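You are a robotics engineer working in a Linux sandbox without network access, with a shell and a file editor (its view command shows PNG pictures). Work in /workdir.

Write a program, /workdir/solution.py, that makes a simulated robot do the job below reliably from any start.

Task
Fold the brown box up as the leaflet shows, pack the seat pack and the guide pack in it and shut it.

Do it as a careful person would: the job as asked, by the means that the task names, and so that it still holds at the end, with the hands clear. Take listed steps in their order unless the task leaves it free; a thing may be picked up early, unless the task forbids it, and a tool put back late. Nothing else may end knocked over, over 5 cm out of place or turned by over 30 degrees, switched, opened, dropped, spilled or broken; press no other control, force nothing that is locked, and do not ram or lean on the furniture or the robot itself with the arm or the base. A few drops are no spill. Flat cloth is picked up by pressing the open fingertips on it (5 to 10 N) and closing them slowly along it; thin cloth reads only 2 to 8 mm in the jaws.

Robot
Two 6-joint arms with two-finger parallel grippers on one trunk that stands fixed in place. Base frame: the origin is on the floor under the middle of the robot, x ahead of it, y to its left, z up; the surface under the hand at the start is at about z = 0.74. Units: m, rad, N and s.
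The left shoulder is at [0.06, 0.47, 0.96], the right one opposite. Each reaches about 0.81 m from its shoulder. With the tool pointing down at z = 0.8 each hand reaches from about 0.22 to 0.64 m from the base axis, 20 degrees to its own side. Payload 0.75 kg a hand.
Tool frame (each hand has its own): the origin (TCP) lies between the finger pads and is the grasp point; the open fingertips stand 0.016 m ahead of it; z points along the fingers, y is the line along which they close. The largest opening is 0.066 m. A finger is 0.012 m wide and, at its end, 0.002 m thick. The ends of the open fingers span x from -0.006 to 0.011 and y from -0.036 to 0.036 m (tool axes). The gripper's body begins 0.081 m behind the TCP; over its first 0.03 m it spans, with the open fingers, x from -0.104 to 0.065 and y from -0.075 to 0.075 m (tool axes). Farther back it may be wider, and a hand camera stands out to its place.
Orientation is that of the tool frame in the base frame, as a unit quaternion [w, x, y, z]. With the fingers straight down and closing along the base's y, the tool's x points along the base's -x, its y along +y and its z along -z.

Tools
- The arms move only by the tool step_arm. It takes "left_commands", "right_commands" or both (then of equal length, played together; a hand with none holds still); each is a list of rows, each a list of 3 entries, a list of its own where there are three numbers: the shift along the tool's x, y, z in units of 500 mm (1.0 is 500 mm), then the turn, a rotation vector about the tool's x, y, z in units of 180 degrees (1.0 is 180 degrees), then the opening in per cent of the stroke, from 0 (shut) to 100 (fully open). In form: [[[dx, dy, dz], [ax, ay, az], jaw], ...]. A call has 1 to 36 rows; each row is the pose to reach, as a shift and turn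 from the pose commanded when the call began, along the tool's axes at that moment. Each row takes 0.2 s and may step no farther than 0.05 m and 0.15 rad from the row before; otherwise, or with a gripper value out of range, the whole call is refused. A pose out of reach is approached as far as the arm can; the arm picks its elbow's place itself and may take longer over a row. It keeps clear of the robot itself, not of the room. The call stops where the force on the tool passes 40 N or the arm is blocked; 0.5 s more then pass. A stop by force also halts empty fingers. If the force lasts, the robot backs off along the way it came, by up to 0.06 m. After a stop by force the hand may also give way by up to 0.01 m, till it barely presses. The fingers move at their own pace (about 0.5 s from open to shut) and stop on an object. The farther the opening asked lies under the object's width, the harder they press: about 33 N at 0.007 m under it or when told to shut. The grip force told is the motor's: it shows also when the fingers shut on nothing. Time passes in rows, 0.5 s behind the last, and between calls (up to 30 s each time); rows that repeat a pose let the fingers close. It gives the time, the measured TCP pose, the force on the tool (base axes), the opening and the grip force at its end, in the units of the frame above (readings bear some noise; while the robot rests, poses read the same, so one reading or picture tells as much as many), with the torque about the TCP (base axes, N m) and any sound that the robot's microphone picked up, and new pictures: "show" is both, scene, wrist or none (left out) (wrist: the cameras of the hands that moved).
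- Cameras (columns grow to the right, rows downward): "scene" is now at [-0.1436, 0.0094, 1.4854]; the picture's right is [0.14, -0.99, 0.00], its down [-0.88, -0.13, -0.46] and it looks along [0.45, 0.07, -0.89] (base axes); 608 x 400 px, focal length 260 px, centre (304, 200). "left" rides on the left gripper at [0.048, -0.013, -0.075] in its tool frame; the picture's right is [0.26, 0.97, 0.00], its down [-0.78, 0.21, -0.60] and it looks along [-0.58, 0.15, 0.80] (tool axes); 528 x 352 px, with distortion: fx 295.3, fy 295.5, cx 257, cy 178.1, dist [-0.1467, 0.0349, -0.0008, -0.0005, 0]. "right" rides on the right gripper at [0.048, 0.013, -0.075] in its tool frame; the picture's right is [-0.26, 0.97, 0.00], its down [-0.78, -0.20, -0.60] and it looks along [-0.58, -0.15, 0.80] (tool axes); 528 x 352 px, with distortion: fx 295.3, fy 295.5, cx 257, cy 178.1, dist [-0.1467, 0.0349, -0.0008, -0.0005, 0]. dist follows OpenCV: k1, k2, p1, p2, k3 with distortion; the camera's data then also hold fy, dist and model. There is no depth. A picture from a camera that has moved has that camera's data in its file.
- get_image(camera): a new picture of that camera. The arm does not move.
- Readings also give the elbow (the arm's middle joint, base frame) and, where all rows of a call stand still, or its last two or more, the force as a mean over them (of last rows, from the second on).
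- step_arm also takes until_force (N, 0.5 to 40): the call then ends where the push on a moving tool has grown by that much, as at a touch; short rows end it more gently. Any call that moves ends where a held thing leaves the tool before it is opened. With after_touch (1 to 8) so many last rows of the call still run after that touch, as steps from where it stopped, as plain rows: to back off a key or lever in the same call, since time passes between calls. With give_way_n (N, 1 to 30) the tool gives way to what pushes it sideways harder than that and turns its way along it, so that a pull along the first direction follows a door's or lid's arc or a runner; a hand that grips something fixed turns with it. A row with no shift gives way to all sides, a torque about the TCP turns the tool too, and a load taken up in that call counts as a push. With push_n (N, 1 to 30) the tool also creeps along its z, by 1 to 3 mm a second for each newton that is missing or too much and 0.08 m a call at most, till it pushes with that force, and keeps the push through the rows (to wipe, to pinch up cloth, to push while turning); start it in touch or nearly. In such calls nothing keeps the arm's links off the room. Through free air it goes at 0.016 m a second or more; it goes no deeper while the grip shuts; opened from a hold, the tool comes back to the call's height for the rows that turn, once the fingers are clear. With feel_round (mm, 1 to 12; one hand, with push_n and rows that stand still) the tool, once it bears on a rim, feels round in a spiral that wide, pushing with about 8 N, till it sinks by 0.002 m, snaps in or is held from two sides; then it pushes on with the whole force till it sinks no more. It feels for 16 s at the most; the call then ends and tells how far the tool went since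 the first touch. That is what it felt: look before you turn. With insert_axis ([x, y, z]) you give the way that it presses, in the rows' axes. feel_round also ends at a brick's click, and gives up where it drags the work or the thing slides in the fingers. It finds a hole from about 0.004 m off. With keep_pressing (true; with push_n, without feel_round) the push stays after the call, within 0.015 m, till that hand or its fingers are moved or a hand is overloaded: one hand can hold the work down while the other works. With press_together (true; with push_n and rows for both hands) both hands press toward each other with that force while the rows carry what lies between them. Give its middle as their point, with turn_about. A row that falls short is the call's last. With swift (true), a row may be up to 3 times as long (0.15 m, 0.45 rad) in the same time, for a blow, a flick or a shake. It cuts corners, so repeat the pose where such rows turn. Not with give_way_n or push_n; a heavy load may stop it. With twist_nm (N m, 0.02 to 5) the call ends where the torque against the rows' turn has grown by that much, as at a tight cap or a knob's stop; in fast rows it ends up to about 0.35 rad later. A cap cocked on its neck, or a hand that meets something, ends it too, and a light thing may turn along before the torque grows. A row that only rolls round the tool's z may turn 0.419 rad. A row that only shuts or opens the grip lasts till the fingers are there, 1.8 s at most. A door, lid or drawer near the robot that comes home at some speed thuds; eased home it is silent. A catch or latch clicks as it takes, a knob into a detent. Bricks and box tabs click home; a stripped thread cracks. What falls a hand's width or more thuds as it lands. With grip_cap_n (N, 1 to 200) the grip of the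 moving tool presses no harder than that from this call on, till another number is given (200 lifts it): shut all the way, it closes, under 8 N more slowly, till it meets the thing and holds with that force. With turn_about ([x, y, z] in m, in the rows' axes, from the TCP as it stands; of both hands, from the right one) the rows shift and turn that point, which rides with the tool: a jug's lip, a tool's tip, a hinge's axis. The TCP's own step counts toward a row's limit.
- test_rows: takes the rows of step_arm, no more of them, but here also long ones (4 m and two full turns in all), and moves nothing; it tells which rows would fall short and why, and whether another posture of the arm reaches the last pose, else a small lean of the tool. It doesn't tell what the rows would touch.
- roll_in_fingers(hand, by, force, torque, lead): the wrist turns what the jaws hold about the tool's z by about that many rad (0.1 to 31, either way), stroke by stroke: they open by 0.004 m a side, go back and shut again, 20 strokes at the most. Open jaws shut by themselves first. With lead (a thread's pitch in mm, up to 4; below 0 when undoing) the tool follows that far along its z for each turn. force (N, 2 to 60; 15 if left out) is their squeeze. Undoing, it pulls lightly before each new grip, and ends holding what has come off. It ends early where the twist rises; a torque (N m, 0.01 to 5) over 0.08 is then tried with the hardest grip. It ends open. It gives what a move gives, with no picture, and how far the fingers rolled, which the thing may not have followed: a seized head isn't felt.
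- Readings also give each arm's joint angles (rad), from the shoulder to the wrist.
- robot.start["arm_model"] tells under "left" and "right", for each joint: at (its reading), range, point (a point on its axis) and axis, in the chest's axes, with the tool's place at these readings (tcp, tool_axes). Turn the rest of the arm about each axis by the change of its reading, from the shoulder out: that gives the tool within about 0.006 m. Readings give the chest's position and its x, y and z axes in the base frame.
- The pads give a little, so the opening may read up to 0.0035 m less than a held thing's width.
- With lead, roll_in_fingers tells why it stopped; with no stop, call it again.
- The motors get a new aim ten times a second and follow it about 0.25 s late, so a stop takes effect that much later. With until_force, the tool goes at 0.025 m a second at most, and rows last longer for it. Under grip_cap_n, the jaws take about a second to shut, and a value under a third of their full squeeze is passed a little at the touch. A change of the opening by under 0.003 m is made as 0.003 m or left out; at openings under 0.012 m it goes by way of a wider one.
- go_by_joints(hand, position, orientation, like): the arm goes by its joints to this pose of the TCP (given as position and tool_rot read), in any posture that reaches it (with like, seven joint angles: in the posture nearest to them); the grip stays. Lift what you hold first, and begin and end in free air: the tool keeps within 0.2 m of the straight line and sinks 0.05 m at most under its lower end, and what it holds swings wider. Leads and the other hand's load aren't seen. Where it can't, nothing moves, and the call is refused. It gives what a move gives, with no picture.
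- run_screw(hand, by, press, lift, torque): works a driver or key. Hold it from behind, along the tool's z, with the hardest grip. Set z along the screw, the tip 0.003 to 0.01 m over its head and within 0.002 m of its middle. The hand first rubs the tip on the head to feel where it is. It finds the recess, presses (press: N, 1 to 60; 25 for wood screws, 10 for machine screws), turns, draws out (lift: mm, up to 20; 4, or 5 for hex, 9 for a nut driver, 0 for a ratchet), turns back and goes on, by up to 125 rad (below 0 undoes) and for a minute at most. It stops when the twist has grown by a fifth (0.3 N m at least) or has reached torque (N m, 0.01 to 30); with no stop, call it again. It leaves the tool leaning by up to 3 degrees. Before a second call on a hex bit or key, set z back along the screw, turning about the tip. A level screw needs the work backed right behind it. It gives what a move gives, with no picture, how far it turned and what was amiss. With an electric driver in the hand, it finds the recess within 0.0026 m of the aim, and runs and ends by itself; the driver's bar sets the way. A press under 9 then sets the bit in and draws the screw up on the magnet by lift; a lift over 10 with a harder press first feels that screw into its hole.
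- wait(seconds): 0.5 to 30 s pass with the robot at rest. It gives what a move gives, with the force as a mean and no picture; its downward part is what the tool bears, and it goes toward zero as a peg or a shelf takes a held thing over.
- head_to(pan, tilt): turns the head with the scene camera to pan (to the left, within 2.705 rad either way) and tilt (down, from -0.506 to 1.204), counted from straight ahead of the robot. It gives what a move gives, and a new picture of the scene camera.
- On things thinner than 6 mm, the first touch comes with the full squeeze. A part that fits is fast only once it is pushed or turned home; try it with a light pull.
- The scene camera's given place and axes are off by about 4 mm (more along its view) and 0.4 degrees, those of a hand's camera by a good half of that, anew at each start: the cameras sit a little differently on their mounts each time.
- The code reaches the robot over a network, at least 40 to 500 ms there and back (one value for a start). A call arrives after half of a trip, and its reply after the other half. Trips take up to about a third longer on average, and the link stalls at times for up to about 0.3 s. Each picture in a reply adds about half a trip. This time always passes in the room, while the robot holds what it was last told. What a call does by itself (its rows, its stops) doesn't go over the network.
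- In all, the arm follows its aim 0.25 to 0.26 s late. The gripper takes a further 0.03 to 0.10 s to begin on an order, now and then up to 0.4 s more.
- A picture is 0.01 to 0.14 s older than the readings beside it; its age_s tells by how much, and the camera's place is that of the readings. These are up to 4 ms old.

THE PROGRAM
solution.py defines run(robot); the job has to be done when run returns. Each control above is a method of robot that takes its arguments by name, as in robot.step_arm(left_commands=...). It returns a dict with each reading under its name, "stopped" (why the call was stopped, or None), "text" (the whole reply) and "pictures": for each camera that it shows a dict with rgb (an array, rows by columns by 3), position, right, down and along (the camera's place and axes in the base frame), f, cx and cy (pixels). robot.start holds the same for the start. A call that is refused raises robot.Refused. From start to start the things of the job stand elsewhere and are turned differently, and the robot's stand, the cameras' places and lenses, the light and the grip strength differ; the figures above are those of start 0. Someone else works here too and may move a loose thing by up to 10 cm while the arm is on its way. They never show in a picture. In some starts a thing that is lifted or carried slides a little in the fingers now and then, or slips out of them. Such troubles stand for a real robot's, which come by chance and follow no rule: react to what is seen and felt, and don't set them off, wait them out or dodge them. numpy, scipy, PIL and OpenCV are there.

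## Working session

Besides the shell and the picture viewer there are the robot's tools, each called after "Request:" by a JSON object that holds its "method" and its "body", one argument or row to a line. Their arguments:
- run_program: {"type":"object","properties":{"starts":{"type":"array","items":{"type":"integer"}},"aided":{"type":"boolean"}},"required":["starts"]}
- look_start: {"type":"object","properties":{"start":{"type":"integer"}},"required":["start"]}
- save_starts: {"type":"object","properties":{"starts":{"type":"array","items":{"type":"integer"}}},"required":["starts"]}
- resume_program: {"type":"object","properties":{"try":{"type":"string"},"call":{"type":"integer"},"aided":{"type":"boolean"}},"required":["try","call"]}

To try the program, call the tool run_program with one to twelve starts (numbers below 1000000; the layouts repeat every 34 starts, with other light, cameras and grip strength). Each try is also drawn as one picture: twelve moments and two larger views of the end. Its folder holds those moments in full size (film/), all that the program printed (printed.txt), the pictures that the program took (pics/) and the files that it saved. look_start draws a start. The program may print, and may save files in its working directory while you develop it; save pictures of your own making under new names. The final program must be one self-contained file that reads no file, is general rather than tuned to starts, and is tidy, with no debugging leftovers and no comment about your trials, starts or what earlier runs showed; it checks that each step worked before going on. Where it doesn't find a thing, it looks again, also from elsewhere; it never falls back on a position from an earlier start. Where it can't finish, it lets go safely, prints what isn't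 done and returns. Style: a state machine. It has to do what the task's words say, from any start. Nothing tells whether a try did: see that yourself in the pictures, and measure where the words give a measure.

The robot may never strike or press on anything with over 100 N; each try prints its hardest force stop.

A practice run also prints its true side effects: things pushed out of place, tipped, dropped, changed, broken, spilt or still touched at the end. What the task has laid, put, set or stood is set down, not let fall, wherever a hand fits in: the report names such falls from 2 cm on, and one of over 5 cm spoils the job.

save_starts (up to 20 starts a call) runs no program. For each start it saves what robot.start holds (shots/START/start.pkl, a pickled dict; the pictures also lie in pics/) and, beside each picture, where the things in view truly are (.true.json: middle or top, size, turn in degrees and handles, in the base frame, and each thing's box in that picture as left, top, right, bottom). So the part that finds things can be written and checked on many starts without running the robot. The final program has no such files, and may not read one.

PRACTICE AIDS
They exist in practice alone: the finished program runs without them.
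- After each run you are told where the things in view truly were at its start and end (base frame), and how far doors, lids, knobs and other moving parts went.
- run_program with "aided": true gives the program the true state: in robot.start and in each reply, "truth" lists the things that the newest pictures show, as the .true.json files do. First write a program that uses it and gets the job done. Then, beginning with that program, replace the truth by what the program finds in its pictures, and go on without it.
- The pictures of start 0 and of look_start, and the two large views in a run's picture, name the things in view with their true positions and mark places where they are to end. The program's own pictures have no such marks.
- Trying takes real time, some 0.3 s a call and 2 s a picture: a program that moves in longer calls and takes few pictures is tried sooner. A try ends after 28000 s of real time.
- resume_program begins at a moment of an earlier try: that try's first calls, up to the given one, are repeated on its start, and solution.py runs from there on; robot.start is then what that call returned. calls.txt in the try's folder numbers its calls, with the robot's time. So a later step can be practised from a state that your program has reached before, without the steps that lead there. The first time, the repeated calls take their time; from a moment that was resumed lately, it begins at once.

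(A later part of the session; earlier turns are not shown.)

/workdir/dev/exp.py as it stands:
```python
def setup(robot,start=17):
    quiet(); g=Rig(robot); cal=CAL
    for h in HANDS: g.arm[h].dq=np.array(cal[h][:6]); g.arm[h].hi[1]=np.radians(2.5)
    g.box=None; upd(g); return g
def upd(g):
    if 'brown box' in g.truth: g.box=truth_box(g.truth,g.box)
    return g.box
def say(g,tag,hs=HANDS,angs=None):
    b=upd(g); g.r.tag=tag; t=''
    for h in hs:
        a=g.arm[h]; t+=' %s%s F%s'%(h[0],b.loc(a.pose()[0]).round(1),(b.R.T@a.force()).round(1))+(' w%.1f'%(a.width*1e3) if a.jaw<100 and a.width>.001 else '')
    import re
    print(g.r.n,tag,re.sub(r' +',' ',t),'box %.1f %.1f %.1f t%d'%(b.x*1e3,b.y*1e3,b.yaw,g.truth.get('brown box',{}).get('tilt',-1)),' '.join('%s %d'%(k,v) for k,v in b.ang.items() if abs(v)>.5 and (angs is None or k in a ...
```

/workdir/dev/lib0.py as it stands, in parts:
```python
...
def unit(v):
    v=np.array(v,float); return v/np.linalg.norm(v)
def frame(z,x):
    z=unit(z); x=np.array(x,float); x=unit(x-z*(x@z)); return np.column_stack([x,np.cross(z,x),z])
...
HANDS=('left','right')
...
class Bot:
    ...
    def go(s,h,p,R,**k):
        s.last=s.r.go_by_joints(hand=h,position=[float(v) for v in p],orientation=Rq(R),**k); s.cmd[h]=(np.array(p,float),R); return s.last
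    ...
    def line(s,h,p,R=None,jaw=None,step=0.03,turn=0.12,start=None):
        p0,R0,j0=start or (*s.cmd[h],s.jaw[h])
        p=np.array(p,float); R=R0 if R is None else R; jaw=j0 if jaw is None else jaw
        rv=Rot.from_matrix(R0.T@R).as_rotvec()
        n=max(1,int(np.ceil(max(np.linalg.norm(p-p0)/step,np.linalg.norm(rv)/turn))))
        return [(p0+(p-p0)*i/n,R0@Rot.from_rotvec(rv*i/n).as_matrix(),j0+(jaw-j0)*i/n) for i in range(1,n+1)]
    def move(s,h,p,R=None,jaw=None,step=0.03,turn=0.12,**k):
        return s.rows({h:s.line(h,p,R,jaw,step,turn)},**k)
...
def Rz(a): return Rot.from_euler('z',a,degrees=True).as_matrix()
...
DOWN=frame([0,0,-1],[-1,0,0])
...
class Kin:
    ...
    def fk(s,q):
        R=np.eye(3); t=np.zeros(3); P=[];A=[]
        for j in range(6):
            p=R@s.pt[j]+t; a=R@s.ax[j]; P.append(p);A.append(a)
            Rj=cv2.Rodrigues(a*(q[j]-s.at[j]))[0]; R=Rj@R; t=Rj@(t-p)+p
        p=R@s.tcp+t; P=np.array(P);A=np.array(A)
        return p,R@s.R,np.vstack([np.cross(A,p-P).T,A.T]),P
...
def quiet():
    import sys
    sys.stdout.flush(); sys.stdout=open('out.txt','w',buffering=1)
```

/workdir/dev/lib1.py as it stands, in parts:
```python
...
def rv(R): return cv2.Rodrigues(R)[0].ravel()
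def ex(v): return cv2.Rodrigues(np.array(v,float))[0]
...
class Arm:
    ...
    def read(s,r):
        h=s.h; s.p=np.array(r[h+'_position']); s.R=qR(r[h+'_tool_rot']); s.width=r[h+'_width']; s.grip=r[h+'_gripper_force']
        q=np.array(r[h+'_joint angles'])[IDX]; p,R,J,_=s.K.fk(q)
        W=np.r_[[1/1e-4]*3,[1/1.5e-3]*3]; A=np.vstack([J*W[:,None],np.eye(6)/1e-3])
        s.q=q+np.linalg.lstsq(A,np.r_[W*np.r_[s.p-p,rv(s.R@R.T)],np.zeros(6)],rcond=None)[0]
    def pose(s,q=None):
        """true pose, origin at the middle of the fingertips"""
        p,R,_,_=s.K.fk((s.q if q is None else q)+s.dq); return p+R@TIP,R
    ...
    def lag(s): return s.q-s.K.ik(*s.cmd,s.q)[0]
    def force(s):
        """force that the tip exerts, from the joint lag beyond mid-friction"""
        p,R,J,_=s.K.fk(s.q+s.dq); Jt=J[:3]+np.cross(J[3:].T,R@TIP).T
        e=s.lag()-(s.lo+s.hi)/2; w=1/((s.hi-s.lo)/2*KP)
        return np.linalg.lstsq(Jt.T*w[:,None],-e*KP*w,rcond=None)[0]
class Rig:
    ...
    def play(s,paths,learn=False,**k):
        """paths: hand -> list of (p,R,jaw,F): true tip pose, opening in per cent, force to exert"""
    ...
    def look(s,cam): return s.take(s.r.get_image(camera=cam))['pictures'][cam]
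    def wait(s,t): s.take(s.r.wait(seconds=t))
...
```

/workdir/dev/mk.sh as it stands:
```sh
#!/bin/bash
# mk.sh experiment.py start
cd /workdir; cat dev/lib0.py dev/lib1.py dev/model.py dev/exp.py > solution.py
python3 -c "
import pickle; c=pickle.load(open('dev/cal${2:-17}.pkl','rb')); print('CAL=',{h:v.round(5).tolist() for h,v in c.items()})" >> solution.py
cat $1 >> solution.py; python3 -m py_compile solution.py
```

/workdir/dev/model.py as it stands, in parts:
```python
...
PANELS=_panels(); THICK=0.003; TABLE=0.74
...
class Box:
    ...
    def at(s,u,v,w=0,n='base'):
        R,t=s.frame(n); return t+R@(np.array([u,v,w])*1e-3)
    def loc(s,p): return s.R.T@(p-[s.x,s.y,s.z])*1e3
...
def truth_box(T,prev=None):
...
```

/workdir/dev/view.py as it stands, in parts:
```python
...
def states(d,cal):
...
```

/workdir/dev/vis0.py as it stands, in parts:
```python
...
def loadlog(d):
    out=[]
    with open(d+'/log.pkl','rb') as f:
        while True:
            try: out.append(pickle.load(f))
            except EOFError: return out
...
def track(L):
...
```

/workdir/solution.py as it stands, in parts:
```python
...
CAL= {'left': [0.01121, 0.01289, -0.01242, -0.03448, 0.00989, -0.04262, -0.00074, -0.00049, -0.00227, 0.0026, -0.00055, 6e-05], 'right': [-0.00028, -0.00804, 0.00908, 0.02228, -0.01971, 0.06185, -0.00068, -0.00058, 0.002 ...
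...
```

```bash
cd /workdir; cat > dev/ops.py <<'EOF'
Z=np.array([0,0,1.])
def sd(a): return np.sin(np.radians(a))
def cd(a): return np.cos(np.radians(a))
class Pinch:
    """one hand: inner fingertip on the parent panel, outer finger lifts the panel"""
    def __init__(s,b,panel,t,W,flip,psi):
        par,piv,ax,_=PANELS[panel]; R,o=b.frame(par); s.ax=R@ax; s.O=o+R@(piv+abs(ax)*t*1e-3); s.S=np.cross(Z,s.ax); s.W=W; s.psi=psi
        s.R0=ex(np.radians(psi)*np.cross(Z,R@abs(ax)))@frame(-Z,flip*(R@abs(ax)))
    def inner(s,d,th): return np.array([-d,1.5+2*sd(max(th,0))+5.5*abs(sd(s.psi))*cd(th)])
    def edge(s,a): return np.array([s.W*cd(a)+1.5*sd(a),s.W*sd(a)-1.5*cd(a)])
    def c(s,a,d,th): return (s.edge(a)-s.inner(d,th))@[-sd(th),cd(th)]
    def width(s,a,d,th):
        I=s.inner(d,th); e=np.array([cd(th),sd(th)]); n=np.array([sd(a),-cd(a)])
        if a-th<85: return (s.edge(a)-I)@e-0.079*max(s.c(a,d,th),0)
        return (1.5-n@I)/(n@e)
    def row(s,d,th,w,lead=0,N=0,up=0):
        M=s.inner(d,th)+w/2*np.array([cd(th),sd(th)])
        return s.O+(s.S*M[0]+Z*(M[1]+up))*1e-3,ex(s.ax*np.radians(th))@s.R0,float(np.clip((w-lead)/.66,0,100)),-Z*N
def stage(g,h,panel,t,W,flip,psi,a0,target,thmax=30,hold=5,N=10,dmax=None,gap=4.5,slide=52,cap=7,verbose=False):
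    A=g.arm[h]; P=Pinch(upd(g),panel,t,W,flip,psi); th0=-2.6 if a0<10 else 0
    d=min(66-gap-P.edge(a0)[0],dmax or W-2); w0=P.width(a0,d,th0); wo=min(66,P.edge(a0)[0]+d+gap+2)
    p,R,j,_=P.row(d,th0,wo,up=0)
    if np.linalg.norm(A.pose()[0]-p)>.075 or np.linalg.norm(rv(R@A.pose()[1].T))>.7: g.go(h,p+Z*.06,R)
    g.play({h:g.line(h,p+Z*max(.012,W*sd(a0)*1e-3+.008),R,j)},learn=True,grip_cap_n=cap)
    rows=g.line(h,p,R,j,step=.005); rows+=g.line(h,p,R,j,F=-Z*N,start=rows[-1],hold=1); g.play({h:rows})
    if verbose: say(g,'down d %.1f'%d,[h])
    path=[(th0,w,a0) for w in np.linspace(wo,w0,4)[1:]]; c0=P.c(a0,d,th0); a=a0
    for th in np.linspace(th0,thmax,16)[1:]:
        aa=np.arange(a,th+90,.25); a=aa[np.argmin([abs(P.c(x,d,th)-c0) for x in aa])]; path.append((th,P.width(a,d,th),a))
        if a>=target: break
    n=len(path)
    if a-th>slide and a<target: path+=[(th,P.width(x,d,th),x) for x in np.linspace(a,target,int((target-a)/5)+2)[1:]]
    lead=lambda th,a:float(np.clip((70-(a-th))/10,1,3))
    rows=[P.row(d,th,w,lead(th,a),N) for th,w,a in path]
    if verbose:
        for i,k in ((0,3),(3,n//2),(n//2,n),(n,(n+len(rows))//2),((n+len(rows))//2,len(rows))):
            if k>i: g.play({h:rows[i:k]+rows[k-1:k]}); say(g,'  th %.0f w %.1f a %.0f'%path[k-1],[h])
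    else: g.play({h:rows})
    g.wait(hold); say(g,'%s d %.0f th %.0f w %.1f a %.0f'%(panel,d,*path[-1]),[h])
    back=[P.row(d,th,w,-1,N*.5) for th,w,a in path[::-2] if a>0.5*path[-1][2]]
    th=[x[0] for x in path[::-2] if x[2]>0.5*path[-1][2]][-1]; w=min(66,back[-1][2]*.66+6)
    back+=[P.row(d,th,w,0,0,2),P.row(d,th,w,0,0,8),P.row(d,th,66,0,0,20),P.row(d,th,66,0,0,35)]
    g.play({h:back}); say(g,'  released',[h])
EOF
sed -i 's#dev/exp.py >#dev/exp.py dev/ops.py >#' dev/mk.sh
python3 - <<'EOF'
s=open('/workdir/dev/exp.py').read()
s=s.replace("""(' w%.1f'%(a.width*1e3) if a.jaw<100 and a.width>.001 else '')""","""(' w%.1f g%.0f'%(a.width*1e3,a.grip) if a.jaw<100 and a.width>.001 else '')+' |%d|'%np.linalg.norm(g.last[h+'_contact_force'])""")
s=s.replace("""for k,v in b.ang.items() if abs(v)>.5 and (angs is None or k in angs))""","""for k,v in b.ang.items() if abs(v-g.said.get(k,0))>1 or k in (angs or ()))""")
s=s.replace("g.box=None;","g.box=None; g.said={};")
s+="    g.said.update({k:v for k,v in b.ang.items() if abs(v-g.said.get(k,0))>1})\n"
open('/workdir/dev/exp.py','w').write(s)
EOF
cat > dev/x/e5.py <<'EOF'
def run(robot):
    g=setup(robot); h='right'; g.r.head_to(pan=-0.1,tilt=1.1)
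    for panel,t,W,flip,psi,target in (('wing-',-195,34.6,-1,0,165),('wing+',-195,34.6,-1,0,165),('flap',0,34.5,-1,0,170)):
        t-=PANELS[panel][1]@abs(PANELS[panel][2])*1e3
        for k in range(3):
            g.look(h); a0=upd(g).ang[panel]
            if a0>80: break
            try: stage(g,h,panel,t,W,flip,psi,a0,target,verbose=panel=='wing-',hold=10)
            except Short as e: print(e); g.move(h,g.arm[h].pose()[0]+Z*.03,jaw=None)
    g.look(h); say(g,'end')
EOF
dev/mk.sh dev/x/e5.py 17 && echo ok
```

```text
ok
```

Request:
{"method": "run_program", "body": {
  "starts": [17],
  "aided": true
}}

```text
start 17: the program ran to its end; ended at 195 s after 65 calls; force stops 0; side effects: none; picture: runs/012_start17/film.png
truly, at the start (base frame, m): brown box middle [0.388, 0.015, 0.741], turned 175.0 degrees; seat pack middle [0.349, 0.347, 0.752], turned 72.0 degrees; brown box inside top [0.388, 0.013, 0.743], turned 175.0 degrees; guide pack middle [0.453, 0.274, 0.75], turned -45.0 degrees; brown box right side middle [0.285, 0.024, 0.741], turned to 0.0 degrees (shut 90.0, open 0.0); brown box right back ear middle [0.277, -0.068, 0.741], turned to 0.0 degrees (shut 90.0, open 0.0); brown box back wall middle [0.38, -0.078, 0.741], turned to -0.0 degrees (shut 90.0, open 0.0); brown box right front ear middle [0.293, 0.119, 0.741], turned to -0.0 degrees (shut 90.0, open 0.0); brown box right lid wing middle [0.279, -0.16, 0.741], turned to 0.0 degrees (shut 90.0, open 0.0); brown box front wall middle [0.396, 0.108, 0.741], turned to -0.0 degrees (shut 90.0, open 0.0); brown box lid middle [0.372, -0.166, 0.741], turned to 0.0 degrees (shut 90.0, open 0.0); brown box inner wall middle [0.4, 0.157, 0.741], turned to 0.0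 degrees (shut 90.0, open 0.0); brown box wall top middle [0.398, 0.133, 0.741], turned to -0.0 degrees (shut 90.0, open 0.0); brown box left side middle [0.491, 0.006, 0.741], turned to 0.0 degrees (shut 90.0, open 0.0); brown box left back ear middle [0.482, -0.086, 0.741], turned to 0.0 degrees (shut 90.0, open 0.0); brown box left front ear middle [0.498, 0.101, 0.741], turned to -0.0 degrees (shut 90.0, open 0.0)
truly, at the end (base frame, m): brown box middle [0.396, 0.031, 0.742], turned 175.0 degrees; seat pack middle [0.349, 0.347, 0.752], turned 72.0 degrees; brown box inside top [0.396, 0.03, 0.743], turned 175.0 degrees; guide pack middle [0.453, 0.274, 0.75], turned -45.0 degrees; brown box lid flap middle [0.371, -0.232, 0.742], turned to 0.7 degrees (shut 90.0, open 0.0); brown box lid middle [0.379, -0.149, 0.741], turned to 0.0 degrees (shut 90.0, open 0.0); brown box left lid wing middle [0.47, -0.161, 0.748], turned to 24.7 degrees (shut 90.0, open 0.0); brown box right lid wing middle [0.286, -0.143, 0.742], turned to 1.0 degrees (shut 90.0, open 0.0); brown box back wall middle [0.387, -0.062, 0.742], turned to -0.0 degrees (shut 90.0, open 0.0); brown box left back ear middle [0.489, -0.071, 0.742], turned to 0.4 degrees (shut 90.0, open 0.0); brown box right back ear middle [0.285, -0.051, 0.742], turned to -0.0 degrees (shut 90.0, open 0.0); brown box left side middle [0.498, 0.022, 0.742], turned to 0.1 degrees (shut 90.0, open 0.0); brown box right side middle [0.293, 0.041, 0.742], turned to 0.2 degrees (shut 90.0, open 0.0); leaflet middle [0.701, -0.083, 0.873], turned -109.0 degrees; brown box front wall middle [0.404, 0.124, 0.742], turned to 0.0 degrees (shut 90.0, open 0.0); brown box inner wall middle [0.409, 0.173, 0.742], turned to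 -0.0 degrees (shut 90.0, open 0.0)
truly, parts that move: brown box right side turns from 90 (shut) to 0 (open) degrees: 0 at the start, 0 to 0.2 on the way, 0.2 at the end; brown box right back ear turns from 90 (shut) to 0 (open) degrees: 0 at the start, 0 to 0 on the way, -0 at the end; brown box back wall turns from 90 (shut) to 0 (open) degrees: -0 at the start, -0.3 to -0 on the way, -0 at the end; brown box right front ear turns from 90 (shut) to 0 (open) degrees: -0 at the start, -0 to -0 on the way, 0 at the end; brown box right lid wing turns from 90 (shut) to 0 (open) degrees: 0 at the start, 0 to 1.1 on the way, 1 at the end; brown box front wall turns from 90 (shut) to 0 (open) degrees: -0 at the start, -0 to -0 on the way, 0 at the end; brown box lid turns from 90 (shut) to 0 (open) degrees: 0 at the start, 0 to 0.2 on the way, 0 at the end; brown box inner wall turns from 90 (shut) to 0 (open) degrees: 0 at the start, 0 to 0 on the way, -0 at the end
```

```bash
cd /workdir; cat $(ls -dt runs/*/ | head -1)out.txt
```

```text
5 down d 26.9  r[ -82.3 -195.6 1.1] F[ 1.3 1.3 -17.5] |26| box 388.0 15.0 -4.9 t0 
6   th -3 w 61.6 a 0  r[ -81. -195.4 0.8] F[ 2.9 1. -16.1] w59.7 g2 |31| box 386.4 15.0 -5.0 t0 
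7   th 10 w 60.1 a 24  r[ -78.9 -194.6 7.8] F[ 0.6 -0.2 -9.3] w55.4 g0 |26| box 386.4 15.0 -5.0 t0 wing- 1
8   th 30 w 53.0 a 59  r[ -72.7 -193.4 15.9] F[ 2.1 -0.8 -3. ] w49.3 g0 |28| box 386.2 15.0 -5.1 t0 
9 wing- d 27 th 30 w 53.0 a 59  r[ -72.5 -193.4 16. ] F[ 2. -0.3 -5. ] w49.0 g0 |24| box 386.4 15.0 -5.0 t0 
10   released  r[ -84.1 -194.5 47.5] F[-0.7 -1.9 7.6] |10| box 391.0 15.2 -4.9 t0 
13 down d 26.9  r[ -84.2 -196.6 1.2] F[ 0.9 1.6 -19.4] |27| box 391.0 15.2 -4.9 t0 
14   th -3 w 61.5 a 1  r[ -83.3 -196.8 0.9] F[ 4.1 2.6 -19.6] w58.9 g0 |32| box 391.0 15.6 -5.1 t0 
15   th 10 w 59.9 a 25  r[ -82. -195.7 8. ] F[ 1.8 0.8 -5.3] w58.2 g0 |31| box 391.2 15.6 -5.2 t0 
16   th 30 w 52.7 a 60  r[ -75. -194.7 15.6] F[ 2.1 -0.3 -4.6] w47.5 g0 |28| box 391.0 16.0 -4.9 t0 
17 wing- d 27 th 30 w 52.7 a 60  r[ -74.1 -194.8 15.5] F[ 2.1 0.4 -7.3] w47.0 g0 |24| box 391.2 16.0 -5.1 t0 
18   released  r[ -86.2 -195.4 47.9] F[ 0.3 -0.2 3.8] |9| box 396.6 16.0 -5.0 t0 
21 down d 26.9  r[ -83.1 -196. 1.2] F[ 0.3 1.5 -19.8] |28| box 396.6 16.0 -5.0 t0 
22   th -3 w 61.5 a 1  r[ -85. -195.4 1. ] F[ 3.9 0.8 -16.9] w60.2 g5 |33| box 396.0 16.0 -4.9 t0 
23   th 10 w 59.9 a 25  r[ -83.1 -194.4 7.9] F[ 1.5 0. -7.1] w57.0 g0 |29| box 396.0 16.0 -4.9 t0 
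24   th 30 w 52.7 a 60  r[ -75.4 -193.3 15.5] F[ 3. -0.1 -1.7] w46.7 g0 |28| box 396.0 16.0 -4.9 t0 
25 wing- d 27 th 30 w 52.7 a 60  r[ -75. -193.1 15.4] F[ 2.9 0.4 -4. ] w46.6 g0 |25| box 396.0 16.0 -4.9 t0 
26   released  r[ -88.5 -193.6 48.5] F[-0.3 -1.3 6.7] |8| box 401.6 15.6 -4.5 t0 
32 wing+ d 27 th 30 w 52.9 a 59  r[ 72.3 -196.1 15. ] F[-2.5 -0.4 -1.7] w47.8 g0 |8| box 401.0 15.2 -4.9 t0 
33   released  r[ 85.7 -194.6 47.1] F[-2.1 -1.8 5.5] |9| box 399.0 16.0 -4.9 t0 
38 wing+ d 27 th 30 w 52.9 a 59  r[ 71.6 -197.1 15. ] F[-3.6 -0.7 0.7] w48.5 g0 |10| box 399.0 16.0 -4.9 t0 wing+ 1
39   released  r[ 86.2 -195.5 46.2] F[-1.3 -1. 4.5] |10| box 396.6 17.4 -5.2 t0 
44 wing+ d 27 th 30 w 52.5 a 60  r[ 75.1 -197. 15.4] F[-2.5 -0.2 0.3] w49.4 g0 |9| box 394.4 18.0 -5.8 t0 wing+ 24
45   released  r[ 86.9 -195.6 45.9] F[-1.5 -1.3 5.5] |8| box 392.0 18.4 -5.5 t0 
51 flap d 27 th 30 w 52.9 a 59  r[ 1.5 -244.1 16.3] F[ 0.4 1.6 -7.8] w50.7 g0 |26| box 392.6 18.0 -5.8 t0 
52   released  r[ 1.1 -254.2 46.8] F[-0. 0.5 2. ] |9| box 393.0 21.0 -5.6 t0 
57 flap d 27 th 30 w 53.0 a 59  r[ 0.8 -245.7 16.3] F[ 0.7 2.4 -8.8] w50.2 g0 |28| box 393.0 21.0 -5.6 t0 
58   released  r[ -2.4 -256.1 45.8] F[-0.1 -0.2 5.2] |9| box 394.0 25.6 -5.4 t0 
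63 flap d 27 th 30 w 52.7 a 60  r[ -0.7 -247. 16.2] F[-0.1 1.9 -6.1] w49.9 g0 |28| box 394.6 26.4 -5.2 t0 
64   released  r[ -2.3 -258. 45.6] F[-1.5 -0.8 8.8] |8| box 395.8 31.4 -5.2 t0 
65 end  l[-89.5 332.3 287.5] F[-0.6 0.3 -5.5] |1| r[ -2.3 -258. 45.6] F[-1.5 -0.8 8.8] |8| box 395.8 31.4 -5.2 t0 
```

```bash
cd /workdir; cat > dev/exp.py <<'EOF'
import re
KEEP=('cmd','goal','side','F','lo','hi','jaw','dq')
def setup(robot,start=17):
    quiet(); g=Rig(robot); cal=CAL
    for h in HANDS: g.arm[h].dq=np.array(cal[h][:6]); g.arm[h].hi[1]=np.radians(2.5)
    g.box=None; g.said={}
    if STATE:
        n,arms,ang=pickle.loads(STATE); g.r.n=n
        for h in HANDS: g.arm[h].__dict__.update(arms[h])
        g.box=Box(0,0,0,ang)
    f=open('states.pkl','wb')
    def keep():
        upd(g); pickle.dump((g.r.n,{h:{k:getattr(a,k) for k in KEEP} for h,a in g.arm.items()},g.box.ang),f); f.flush()
    for name in ('go','play','look','wait'):
        def w(*a,_f=getattr(g,name),**k):
            try: return _f(*a,**k)
            finally: keep()
        setattr(g,name,w)
    upd(g); return g
def upd(g):
    if 'brown box' in g.truth: g.box=truth_box(g.truth,g.box)
    return g.box
def say(g,tag,hs=HANDS,angs=None):
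    b=upd(g); g.r.tag=tag; t=''
    for h in hs:
        a=g.arm[h]; t+=' %s%s F%s'%(h[0],b.loc(a.pose()[0]).round(1),(b.R.T@a.force()).round().astype(int))+(' w%.1f g%.0f'%(a.width*1e3,a.grip) if a.jaw<100 and a.width>.001 else '')+' |%d|'%np.linalg.norm(g.last[h+'_contact_force'])
    tilt=g.truth.get('brown box',{}).get('tilt',-1)
    print(g.r.n,tag,re.sub(r' +',' ',t).replace('[ ','['),'box %.0f %.0f %.1f'%(b.x*1e3,b.y*1e3,b.yaw)+(' tilt%d'%tilt if tilt else ''),' '.join('%s %.0f'%(k,v) for k,v in b.ang.items() if abs(v-g.said.get(k,0))>1 or k in (angs or ())),*[l for l in g.last['text'].split('\n') if 'sound' in l or 'heard' in l])
    g.said.update({k:v for k,v in b.ang.items() if abs(v-g.said.get(k,0))>1})
EOF
cat > dev/mk.sh <<'EOF'
#!/bin/bash
# mk.sh experiment.py start [run call]
cd /workdir; cat dev/lib0.py dev/lib1.py dev/model.py dev/exp.py dev/ops.py > solution.py
python3 - "$@" >> solution.py <<'PY'
import pickle,sys
a=sys.argv; c=pickle.load(open('dev/cal%s.pkl'%(a[2] if len(a)>2 else 17),'rb')); print('CAL=',{h:v.round(5).tolist() for h,v in c.items()})
st=None
if len(a)>4:
    f=open('runs/%s/states.pkl'%a[3],'rb')
    while True:
        s=pickle.load(f)
        if s[0]==int(a[4]): st=pickle.dumps(s); break
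print('STATE=',st)
PY
cat $1 >> solution.py; python3 -m py_compile solution.py && echo ok
EOF
cat > dev/x/e6.py <<'EOF'
def run(robot):
    g=setup(robot); h='right'; A=g.arm[h]; N=10
    for th0,psi,cap in ((-2.6,0,200),(-5,0,200),(-2.6,8,200),(-2.6,0,7)):
        P=Pinch(upd(g),'wing-',-195,34.6,-1,psi); d=26
        p,R,j,_=P.row(d,th0,66)
        g.go(h,p+Z*.05,R); g.move(h,p+Z*.012,R,100,learn=True,grip_cap_n=cap)
        rows=g.line(h,p,R,j,step=.005); rows+=g.line(h,p,R,j,F=-Z*N,start=rows[-1],hold=1); g.play({h:rows},show='wrist')
        def tilt(): return np.degrees(np.arcsin(A.pose()[1][:,1]@Z*np.sign(A.pose()[1][:,1]@P.S)))
        say(g,'down %.1f %d %d tilt %.1f'%(th0,psi,cap,tilt()),[h])
        for th,w in ((th0,63),(th0,60),(th0,57),(-1,57),(1,54),(4,54),(8,51),(14,51)):
            g.play({h:[P.row(d-max(0,59-w),th,w,0,N)]*3},show='wrist' if th in(th0,4) and w<58 else 'none'); say(g,' th %.1f w %d tilt %.1f'%(th,w,tilt()),[h])
        g.play({h:[P.row(d-8,14,54,0,0,2),P.row(d-8,14,54,0,0,6),P.row(d-8,14,66,0,0,12),P.row(d-8,14,66,0,0,30)]})
        if upd(g).ang['wing-']>3:
            q=g.box.at(-100,-195,1.5); R=g.box.R@DOWN; g.go(h,q+Z*.04,R); g.move(h,q+Z*.003,R); g.move(h,q,R,F=-Z*6); g.wait(10); g.move(h,q+Z*.04,R); say(g,'flat',[h])
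EOF
dev/mk.sh dev/x/e6.py 17
```

```text
ok
```

Request:
{"method": "run_program", "body": {
  "starts": [17],
  "aided": true
}}

```text
start 17: the program crashed; ended at 21 s after 16 calls; force stops 1, the hardest at 44 N; side effects: none; picture: runs/013_start17/film.png
truly, at the start (base frame, m): brown box middle [0.388, 0.015, 0.741], turned 175.0 degrees; seat pack middle [0.349, 0.347, 0.752], turned 72.0 degrees; brown box inside top [0.388, 0.013, 0.743], turned 175.0 degrees; guide pack middle [0.453, 0.274, 0.75], turned -45.0 degrees; brown box right side middle [0.285, 0.024, 0.741], turned to 0.0 degrees (shut 90.0, open 0.0); brown box right back ear middle [0.277, -0.068, 0.741], turned to 0.0 degrees (shut 90.0, open 0.0); brown box back wall middle [0.38, -0.078, 0.741], turned to -0.0 degrees (shut 90.0, open 0.0); brown box right front ear middle [0.293, 0.119, 0.741], turned to -0.0 degrees (shut 90.0, open 0.0); brown box right lid wing middle [0.279, -0.16, 0.741], turned to 0.0 degrees (shut 90.0, open 0.0); brown box front wall middle [0.396, 0.108, 0.741], turned to -0.0 degrees (shut 90.0, open 0.0); brown box lid middle [0.372, -0.166, 0.741], turned to 0.0 degrees (shut 90.0, open 0.0); brown box inner wall middle [0.4, 0.157, 0.741], turned to 0.0 degrees (shut 90.0, open 0.0); brown box wall top middle [0.398, 0.133, 0.741], turned to -0.0 degrees (shut 90.0, open 0.0); brown box left side middle [0.491, 0.006, 0.741], turned to 0.0 degrees (shut 90.0, open 0.0); brown box left back ear middle [0.482, -0.086, 0.741], turned to 0.0 degrees (shut 90.0, open 0.0); brown box left front ear middle [0.498, 0.101, 0.741], turned to -0.0 degrees (shut 90.0, open 0.0)
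truly, at the end (base frame, m): brown box middle [0.388, 0.016, 0.742], turned 175.0 degrees; seat pack middle [0.349, 0.347, 0.752], turned 72.0 degrees; brown box inside top [0.387, 0.015, 0.743], turned 175.0 degrees; guide pack middle [0.453, 0.274, 0.75], turned -45.0 degrees; brown box right lid wing middle [0.28, -0.159, 0.742], turned to 0.5 degrees (shut 90.0, open 0.0); brown box lid middle [0.373, -0.164, 0.741], turned to 0.1 degrees (shut 90.0, open 0.0); brown box right back ear middle [0.277, -0.067, 0.742], turned to 0.2 degrees (shut 90.0, open 0.0); brown box lid flap middle [0.366, -0.247, 0.742], turned to 0.3 degrees (shut 90.0, open 0.0); brown box back wall middle [0.38, -0.077, 0.742], turned to -0.1 degrees (shut 90.0, open 0.0); brown box left lid wing middle [0.465, -0.175, 0.742], turned to 0.0 degrees (shut 90.0, open 0.0); brown box right side middle [0.285, 0.025, 0.742], turned to 0.4 degrees (shut 90.0, open 0.0); brown box left back ear middle [0.483, -0.084, 0.742], turned to 0.2 degrees (shut 90.0, open 0.0); brown box left side middle [0.49, 0.008, 0.742], turned to 0.0 degrees (shut 90.0, open 0.0); brown box right front ear middle [0.293, 0.12, 0.742], turned to 0.0 degrees (shut 90.0, open 0.0); brown box front wall middle [0.395, 0.109, 0.742], turned to -0.0 degrees (shut 90.0, open 0.0); brown box wall top middle [0.397, 0.134, 0.742], turned to -0.0 degrees (shut 90.0, open 0.0)
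truly, parts that move: brown box right side turns from 90 (shut) to 0 (open) degrees: 0 at the start, 0 to 0.4 on the way, 0.4 at the end; brown box right back ear turns from 90 (shut) to 0 (open) degrees: 0 at the start, 0 to 0.2 on the way, 0.2 at the end; brown box back wall turns from 90 (shut) to 0 (open) degrees: -0 at the start, -0.1 to -0 on the way, -0.1 at the end; brown box right front ear turns from 90 (shut) to 0 (open) degrees: -0 at the start, -0 to -0 on the way, 0 at the end; brown box right lid wing turns from 90 (shut) to 0 (open) degrees: 0 at the start, 0 to 11.2 on the way, 0.5 at the end; brown box front wall turns from 90 (shut) to 0 (open) degrees: -0 at the start, -0 to -0 on the way, -0 at the end; brown box lid turns from 90 (shut) to 0 (open) degrees: 0 at the start, 0 to 0.1 on the way, 0.1 at the end; brown box inner wall turns from 90 (shut) to 0 (open) degrees: 0 at the start, 0 to 0 on the way, 0 at the end
Traceback (most recent call last):
  File "solution.py", line 335, in run
    g.play({h:[P.row(d-max(0,59-w),th,w,0,N)]*3},show='wrist' if th in(th0,4) and w<58 else 'none'); say(g,' th %.1f w %d tilt %.1f'%(th,w,tilt()),[h])
    ~~~~~~^^^^^^^^^^^^^^^^^^^^^^^^^^^^^^^^^^^^^^^^^^^^^^^^^^^^^^^^^^^^^^^^^^^^^^^^^^^^^^^^^^^^^^^^^
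  File "solution.py", line 266, in w
    try: return _f(*a,**k)
                ~~^^^^^^^^
  File "solution.py", line 172, in play
    raise Short(str(r['stopped'])+' '+' '.join(l for l in r['text'].split('\n') if 'out of reach' in l))
<run_path>.Short: stopped in row 2 (right hand): the force on the tool passed its limit at 44 N (the readings are from after the stop); the commanded pose is now the measured one
```

```bash
cd /workdir; cat $(ls -dt runs/*/ | head -1)out.txt
```

```text
3 down -2.6 0 200 tilt -2.6  r[-84. -197.6 1. ] F[2 3 -20] |31| box 388 15 -4.9 
4  th -2.6 w 63 tilt -2.4  r[-84. -197.6 0.9] F[3 2 -16] w64.0 g3 |36| box 387 15 -4.9 
5  th -2.6 w 60 tilt -2.4  r[-80.3 -197.9 0.9] F[3 2 -16] w59.0 g0 |31| box 387 15 -5.2 
6  th -2.6 w 57 tilt -2.5  r[-79.9 -198.1 0.9] F[2 2 -16] w58.6 g8 |24| box 387 16 -5.2 
7  th -1.0 w 57 tilt -0.7  r[-80.9 -197.6 1.8] F[1 2 -15] w58.6 g7 |31| box 387 16 -5.1 wing- 3
8  th 1.0 w 54 tilt 1.2  r[-80.8 -197.7 3. ] F[0 1 -12] w58.2 g11 |29| box 387 16 -5.1 wing- 7
9  th 4.0 w 54 tilt 3.9  r[-80.6 -197.4 4.4] F[-1 0 -9] w57.9 g11 |30| box 387 16 -5.1 wing- 11
10  th 8.0 w 51 tilt 7.9  r[-83.3 -196.8 5.9] F[-1 1 -10] w49.9 g0 |26| box 388 16 -4.5 wing- 0
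11  th 14.0 w 51 tilt 13.7  r[-82.7 -196.2 8.8] F[-1 0 -6] w49.6 g0 |26| box 388 16 -4.5 
15 down -5.0 0 200 tilt -5.1  r[-83.2 -194.7 2.6] F[3 4 -20] |32| box 388 16 -4.5 
```

```bash
cd /workdir; cat > /tmp/f.py <<'EOF'
exec(open('/workdir/dev/view.py').read())
import glob
for d in ('runs/012_start17','runs/013_start17'):
    L=loadlog(d); A=Arm(L[0][2],'right'); X=[];Y=[];Q=[]
    for name,k,r,tag,cmd in track(L):
        if 'right' not in cmd or 'right_position' not in r or r['stopped']: continue
        A.read(r); A.cmd=cmd['right']; e=A.lag(); p,R,J,_=A.K.fk(A.q)
        tau=J.T@np.r_[r['right_contact_force'],r['right_moment']]; X.append(e);Y.append(tau);Q.append(A.q)
        if '013' in d: print(np.degrees(e).round(2),tau.round(2),r['right_contact_force'],A.q.round(2)[:3],r['right_gripper_force'])
    X=np.array(X);Y=np.array(Y)
    for j in range(6):
        c=np.polyfit(X[:,j],Y[:,j],1); print(j,c.round(2),np.std(np.polyval(c,X[:,j])-Y[:,j]).round(2))
EOF
python3 /tmp/f.py
```

```text
0 [144.99   0.08] 0.56
1 [156.79  -3.37] 2.0
2 [407.55  -1.78] 1.51
3 [39.17 -0.01] 0.45
4 [136.58   0.73] 2.25
5 [8.12 0.01] 0.08
[ 0.18  2.26 -0.38  0.02  0.38  0.41] [ 0.31  0.   -4.93  0.12 -2.79  0.11] [8.5, 13.1, -5.6] [0.95 0.39 1.97] 0.1
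[ 0.15  0.03 -0.14  0.24  0.27 -0.54] [ 0.04 -2.47 -2.37  0.02 -0.46  0.05] [2.1, 3.2, 5.4] [0.95 0.46 2.  ] 0.1
[-0.09 -1.69 -0.11  0.03  0.62 -0.5 ] [  0.12 -11.27  -5.79   0.22   0.54  -0.21] [1.8, 2.2, 31.6] [0.95 0.49 2.  ] 0.1
[ 0.4  -1.73  0.76  0.07  0.54  0.33] [ 0.74 -6.13  4.68  0.26  4.23  0.02] [-15.5, -17.0, 27.8] [0.95 0.49 2.  ] 2.8
[ 0.38 -1.61  0.52 -0.09  0.44  0.53] [ 0.85 -6.5   2.71  0.01  3.13  0.1 ] [-12.9, -12.7, 25.6] [0.94 0.5  1.99] 0.0
[ 0.14 -1.14  0.16 -0.07  0.5   0.21] [ 0.6  -5.86  1.25 -0.04  2.01  0.05] [-9.2, -9.2, 20.9] [0.94 0.5  1.99] 7.5
[ 0.2  -1.56  0.41 -0.33  0.37  0.15] [ 0.37 -5.79  3.65 -0.35  3.43 -0.05] [-12.8, -15.3, 24.3] [0.93 0.5  1.98] 7.2
[-0.08 -1.62  0.52 -0.12  0.05 -0.2 ] [ 0.47 -6.36  2.28 -0.32  2.82  0.05] [-11.3, -12.4, 24.0] [0.91 0.5  1.97] 10.8
[ 0.08 -1.65  0.62 -0.43 -0.14  0.29] [ 0.27 -5.83  3.18 -0.41  3.29  0.06] [-12.1, -14.2, 23.5] [0.89 0.51 1.94] 10.6
[-0.03 -1.45  0.32 -0.27  0.08  0.25] [ 0.35 -5.9   1.8  -0.19  2.72  0.08] [-9.7, -10.6, 21.7] [0.86 0.53 1.9 ] 0.1
[ 0.12 -1.51  0.39 -0.23 -0.03  0.65] [ 0.08 -6.07  1.75 -0.28  3.    0.12] [-9.2, -10.9, 22.1] [0.82 0.57 1.84] 0.0
[-0.11  2.21  0.67 -0.05 -0.36 -0.07] [-0.49  2.94  1.08 -0.33 -0.81 -0.  ] [1.2, -0.3, -9.0] [0.83 0.48 1.85] 0.2
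[-0.22  2.13 -0.08  0.25  0.1  -0.09] [-0.29  0.17 -4.7  -0.29 -2.67 -0.01] [9.8, 11.6, -6.0] [0.96 0.38 1.99] 0.0
[-0.18 -0.22  0.23  0.21  0.06 -0.37] [-0.07 -2.35 -2.13 -0.07 -0.34  0.03] [2.0, 2.6, 5.4] [0.97 0.46 2.02] 0.0
[-0.12 -2.12  0.26  0.    0.83 -0.53] [-0.53 -8.29  0.24  0.02  2.95 -0.17] [-5.5, -10.0, 30.2] [0.97 0.49 2.01] 0.0
0 [94.07  0.1 ] 0.26
1 [121.14  -3.28] 1.43
2 [509.35  -2.28] 1.49
3 [32.3  -0.08] 0.18
4 [86.29  1.03] 2.17
5 [9.52 0.01] 0.07
```

```bash
cd /workdir; cat > /tmp/f.py <<'EOF'
exec(open('/workdir/dev/view.py').read())
E=[];F=[];JJ=[];PP=[];M=[]
for d in ('runs/006_start17','runs/012_start17','runs/013_start17','runs/008_start17','runs/007_start17'):
    L=loadlog(d); A=Arm(L[0][2],'right')
    for name,k,r,tag,cmd in track(L):
        if 'right_position' in r and r['stopped']: break
        if 'right' not in cmd or 'right_position' not in r: continue
        A.read(r); A.cmd=cmd['right']; e=A.lag(); p,R,J,P=A.K.fk(A.q)
        if abs(e).max()>.1: continue
        E.append(e);F.append(r['right_contact_force']);M.append(r['right_moment']);JJ.append(J);PP.append((p,P[4],P[2],P[1]))
E,F,M,JJ,PP=map(np.array,(E,F,M,JJ,PP)); print(len(E))
for nm,T in (('tcp',np.einsum('nij,ni->nj',JJ[:,:3],F)),('tcp+M',np.einsum('nij,ni->nj',JJ,np.c_[F,M])),('wrist',np.array([(J[:3]+np.cross(J[3:].T,P[1]-P[0]).T).T@f for J,P,f in zip(JJ,PP,F)]))):
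    for j in range(3):
        r=np.hypot(*(PP[:,1]-PP[:,3])[:,:2].T); r2=np.hypot(*(PP[:,1]-PP[:,2])[:,:2].T)
        X=np.c_[E[:,j],np.ones(len(E)),r if j<2 else r2]; c=np.linalg.lstsq(X,T[:,j],rcond=None)[0]; print(nm,j,c.round(2),np.std(X@c-T[:,j]).round(2),np.std(T[:,j]).round(2))
EOF
python3 /tmp/f.py
```

```text
113
tcp 0 [152.     0.16  -0.17] 0.56 1.03
tcp 1 [131.72  -3.97   1.54] 2.37 4.63
tcp 2 [431.46   1.76 -17.24] 1.95 3.92
tcp+M 0 [150.23   0.06   0.05] 0.51 1.0
tcp+M 1 [132.64  -3.37   0.02] 2.14 4.55
tcp+M 2 [399.67   1.76 -16.88] 1.78 3.62
wrist 0 [133.9    0.3   -0.61] 0.33 0.83
wrist 1 [199.93  -1.25  -6.91] 1.12 6.19
wrist 2 [187.29  -4.33  10.53] 1.6 2.26
```

```bash
cd /workdir; cat > dev/x/e7.py <<'EOF'
def run(robot):
    g=setup(robot); h='right'; A=g.arm[h]
    for x,y in ((.30,-.34),(.40,-.33),(.50,-.25),(.55,-.2)):
        p=np.array([x,y,.74]); R=Rz(45)@DOWN
        g.go(h,p+Z*.05,R); g.move(h,p+Z*.012,R,0)
        print('r',np.hypot(x-.06,y+.47).round(2))
        def rep(t):
            f=np.array(g.last[h+'_contact_force']); u=unit([x-.06,y+.47,0])
            print(' ',t,'z %.1f'%((A.pose()[0][2]-.74)*1e3),'rad %.1f'%((A.pose()[0]-p)@u*1e3),'e',np.degrees(A.lag())[[1,2,4]].round(2),'Fz %.1f Fr %.1f'%(f[2],f@u))
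        rep('free'); g.move(h,p+Z*.004,R,hold=2); rep('free')
        try:
            for N in (0,3,6,9,12,6,0):
                g.play({h:[(p,R,0,-Z*N)]*3}); rep(N)
        except Short as e: print(e)
        g.move(h,p+Z*.01,R,hold=2); rep('up')
        g.move(h,p+Z*.05,R)
EOF
dev/mk.sh dev/x/e7.py 17
```

```text
ok
```

Request:
{"method": "run_program", "body": {
  "starts": [17],
  "aided": true
}}

```text
start 17: the program ran to its end; ended at 57 s after 48 calls; force stops 0; side effects: none; picture: runs/014_start17/film.png
truly, at the start (base frame, m): brown box middle [0.388, 0.015, 0.741], turned 175.0 degrees; seat pack middle [0.349, 0.347, 0.752], turned 72.0 degrees; brown box inside top [0.388, 0.013, 0.743], turned 175.0 degrees; guide pack middle [0.453, 0.274, 0.75], turned -45.0 degrees; brown box right side middle [0.285, 0.024, 0.741], turned to 0.0 degrees (shut 90.0, open 0.0); brown box right back ear middle [0.277, -0.068, 0.741], turned to 0.0 degrees (shut 90.0, open 0.0); brown box back wall middle [0.38, -0.078, 0.741], turned to -0.0 degrees (shut 90.0, open 0.0); brown box right front ear middle [0.293, 0.119, 0.741], turned to -0.0 degrees (shut 90.0, open 0.0); brown box right lid wing middle [0.279, -0.16, 0.741], turned to 0.0 degrees (shut 90.0, open 0.0); brown box front wall middle [0.396, 0.108, 0.741], turned to -0.0 degrees (shut 90.0, open 0.0); brown box lid middle [0.372, -0.166, 0.741], turned to 0.0 degrees (shut 90.0, open 0.0); brown box inner wall middle [0.4, 0.157, 0.741], turned to 0.0 degrees (shut 90.0, open 0.0); brown box wall top middle [0.398, 0.133, 0.741], turned to -0.0 degrees (shut 90.0, open 0.0); brown box left side middle [0.491, 0.006, 0.741], turned to 0.0 degrees (shut 90.0, open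 0.0); brown box left back ear middle [0.482, -0.086, 0.741], turned to 0.0 degrees (shut 90.0, open 0.0); brown box left front ear middle [0.498, 0.101, 0.741], turned to -0.0 degrees (shut 90.0, open 0.0)
truly, at the end (base frame, m): brown box middle [0.388, 0.015, 0.741], turned 175.0 degrees; seat pack middle [0.349, 0.347, 0.752], turned 72.0 degrees; brown box inside top [0.388, 0.013, 0.743], turned 175.0 degrees; guide pack middle [0.453, 0.274, 0.75], turned -45.0 degrees; brown box left lid wing middle [0.465, -0.176, 0.741], turned to 0.0 degrees (shut 90.0, open 0.0); brown box left back ear middle [0.482, -0.086, 0.741], turned to 0.0 degrees (shut 90.0, open 0.0); brown box lid middle [0.372, -0.166, 0.741], turned to 0.0 degrees (shut 90.0, open 0.0); leaflet middle [0.712, -0.086, 0.873], turned -107.0 degrees; brown box lid flap middle [0.365, -0.249, 0.741], turned to 0.0 degrees (shut 90.0, open 0.0); brown box back wall middle [0.38, -0.078, 0.741], turned to -0.0 degrees (shut 90.0, open 0.0); brown box left side middle [0.491, 0.006, 0.741], turned to 0.0 degrees (shut 90.0, open 0.0); brown box right lid wing middle [0.279, -0.16, 0.741], turned to 0.0 degrees (shut 90.0, open 0.0); brown box right back ear middle [0.277, -0.068, 0.741], turned to 0.0 degrees (shut 90.0, open 0.0); brown box left front ear middle [0.498, 0.101, 0.741], turned to -0.0 degrees (shut 90.0, open 0.0); brown box front wall middle [0.396, 0.108, 0.741], turned to -0.0 degrees (shut 90.0, open 0.0); brown box right side middle [0.285, 0.024, 0.741], turned to 0.0 degrees (shut 90.0, open 0.0)
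truly, parts that move: brown box right side turns from 90 (shut) to 0 (open) degrees: 0 at the start, 0 to 0 on the way, 0 at the end; brown box right back ear turns from 90 (shut) to 0 (open) degrees: 0 at the start, 0 to 0 on the way, 0 at the end; brown box back wall turns from 90 (shut) to 0 (open) degrees: -0 at the start, -0 to -0 on the way, -0 at the end; brown box right front ear turns from 90 (shut) to 0 (open) degrees: -0 at the start, -0 to -0 on the way, -0 at the end; brown box right lid wing turns from 90 (shut) to 0 (open) degrees: 0 at the start, 0 to 0 on the way, 0 at the end; brown box front wall turns from 90 (shut) to 0 (open) degrees: -0 at the start, -0 to -0 on the way, -0 at the end; brown box lid turns from 90 (shut) to 0 (open) degrees: 0 at the start, 0 to 0 on the way, 0 at the end; brown box inner wall turns from 90 (shut) to 0 (open) degrees: 0 at the start, 0 to 0 on the way, 0 at the end
```

```bash
cd /workdir; cat $(ls -dt runs/*/ | head -1)out.txt
```

```text
r 0.27
  free z 13.5 rad 0.7 e [-0.29 -0.07  0.15] Fz 6.1 Fr 4.1
  free z 4.1 rad -1.3 e [0.03 0.5  0.47] Fz 7.1 Fr -9.0
  0 z 1.4 rad 2.1 e [-0.1   0.64  0.45] Fz 11.2 Fr -10.5
  3 z 1.5 rad 2.0 e [-0.45 -0.49  0.47] Fz 18.5 Fr 4.8
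  6 z 1.5 rad 2.0 e [-0.84 -0.43  0.21] Fz 22.7 Fr 2.7
  9 z 1.5 rad 2.1 e [-1.18 -0.49  0.14] Fz 22.5 Fr 1.3
  12 z 1.5 rad 2.1 e [-1.54 -0.52  0.05] Fz 31.7 Fr 8.7
  6 z 1.5 rad 2.1 e [-0.91 -0.31 -0.01] Fz 23.0 Fr 1.9
  0 z 1.5 rad 2.1 e [-0.25 -0.14  0.  ] Fz 10.9 Fr 3.2
  up z 13.8 rad 1.4 e [1.71 0.04 0.08] Fz -11.0 Fr 4.1
r 0.37
  free z 12.7 rad -0.9 e [-0.15  0.04  0.2 ] Fz 5.7 Fr 3.6
  free z 4.3 rad 1.3 e [0.2  0.57 0.47] Fz 5.8 Fr -11.4
  0 z 1.7 rad 1.5 e [-0.17 -0.23  0.16] Fz 12.7 Fr 8.8
  3 z 1.7 rad 1.4 e [-0.63 -0.32 -0.26] Fz 14.2 Fr 3.7
  6 z 1.7 rad 1.4 e [-1.07 -0.46 -0.24] Fz 17.5 Fr 8.1
  9 z 1.7 rad 1.4 e [-1.51 -0.59 -0.23] Fz 22.7 Fr 7.1
  12 z 1.7 rad 1.4 e [-1.96 -0.68 -0.31] Fz 26.6 Fr 9.1
  6 z 1.8 rad 1.4 e [-1.08 -0.46 -0.24] Fz 16.6 Fr -0.2
  0 z 1.7 rad 1.4 e [-0.19 -0.19 -0.27] Fz 10.6 Fr 8.2
  up z 11.4 rad -0.5 e [ 2.14  0.23 -0.38] Fz -10.0 Fr 7.7
r 0.49
  free z 10.7 rad -1.1 e [0.1  0.22 0.08] Fz 4.5 Fr 3.6
  free z 2.5 rad 0.4 e [ 0.2   1.01 -0.14] Fz 5.8 Fr -18.1
  0 z 1.7 rad 0.7 e [-0.13  0.92  0.25] Fz 9.2 Fr -16.2
  3 z 1.7 rad 0.9 e [-0.61  0.53  0.32] Fz 13.6 Fr -21.6
  6 z 1.7 rad 0.9 e [-1.19  0.34  0.33] Fz 19.2 Fr -8.3
  9 z 1.7 rad 1.0 e [-1.78  0.15  0.34] Fz 24.3 Fr -7.9
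  12 z 1.8 rad 1.0 e [-2.34 -0.08  0.42] Fz 27.3 Fr -18.2
  6 z 1.7 rad 1.0 e [-1.14  0.22  0.47] Fz 19.2 Fr -15.2
  0 z 1.6 rad 1.0 e [0.06 0.56 0.45] Fz 12.2 Fr -14.2
  up z 7.0 rad -2.4 e [ 2.82 -0.17 -0.07] Fz -9.4 Fr 18.8
r 0.56
  free z 10.8 rad -0.7 e [-0.15  0.5  -0.36] Fz 6.5 Fr -3.2
  free z 3.9 rad 0.9 e [0.25 0.58 0.36] Fz 5.7 Fr -15.8
  0 z 1.8 rad 0.6 e [-0.05 -0.3   0.41] Fz 12.7 Fr 20.5
  3 z 1.8 rad 0.6 e [-0.72 -0.5   0.4 ] Fz 14.3 Fr -11.9
  6 z 1.7 rad 0.6 e [-1.45 -0.58  0.28] Fz 20.8 Fr 15.4
  9 z 1.8 rad 0.6 e [-2.12 -0.79  0.3 ] Fz 24.6 Fr -0.6
  12 z 1.9 rad 0.6 e [-3.   -0.58 -0.11] Fz 29.4 Fr 23.2
  6 z 1.9 rad 0.6 e [-1.61 -0.28  0.  ] Fz 18.3 Fr -17.8
  0 z 1.7 rad 0.5 e [-0.42  0.45 -0.33] Fz 11.7 Fr 20.3
  up z 5.7 rad -2.1 e [ 2.95  0.86 -0.15] Fz -7.6 Fr -2.2
```

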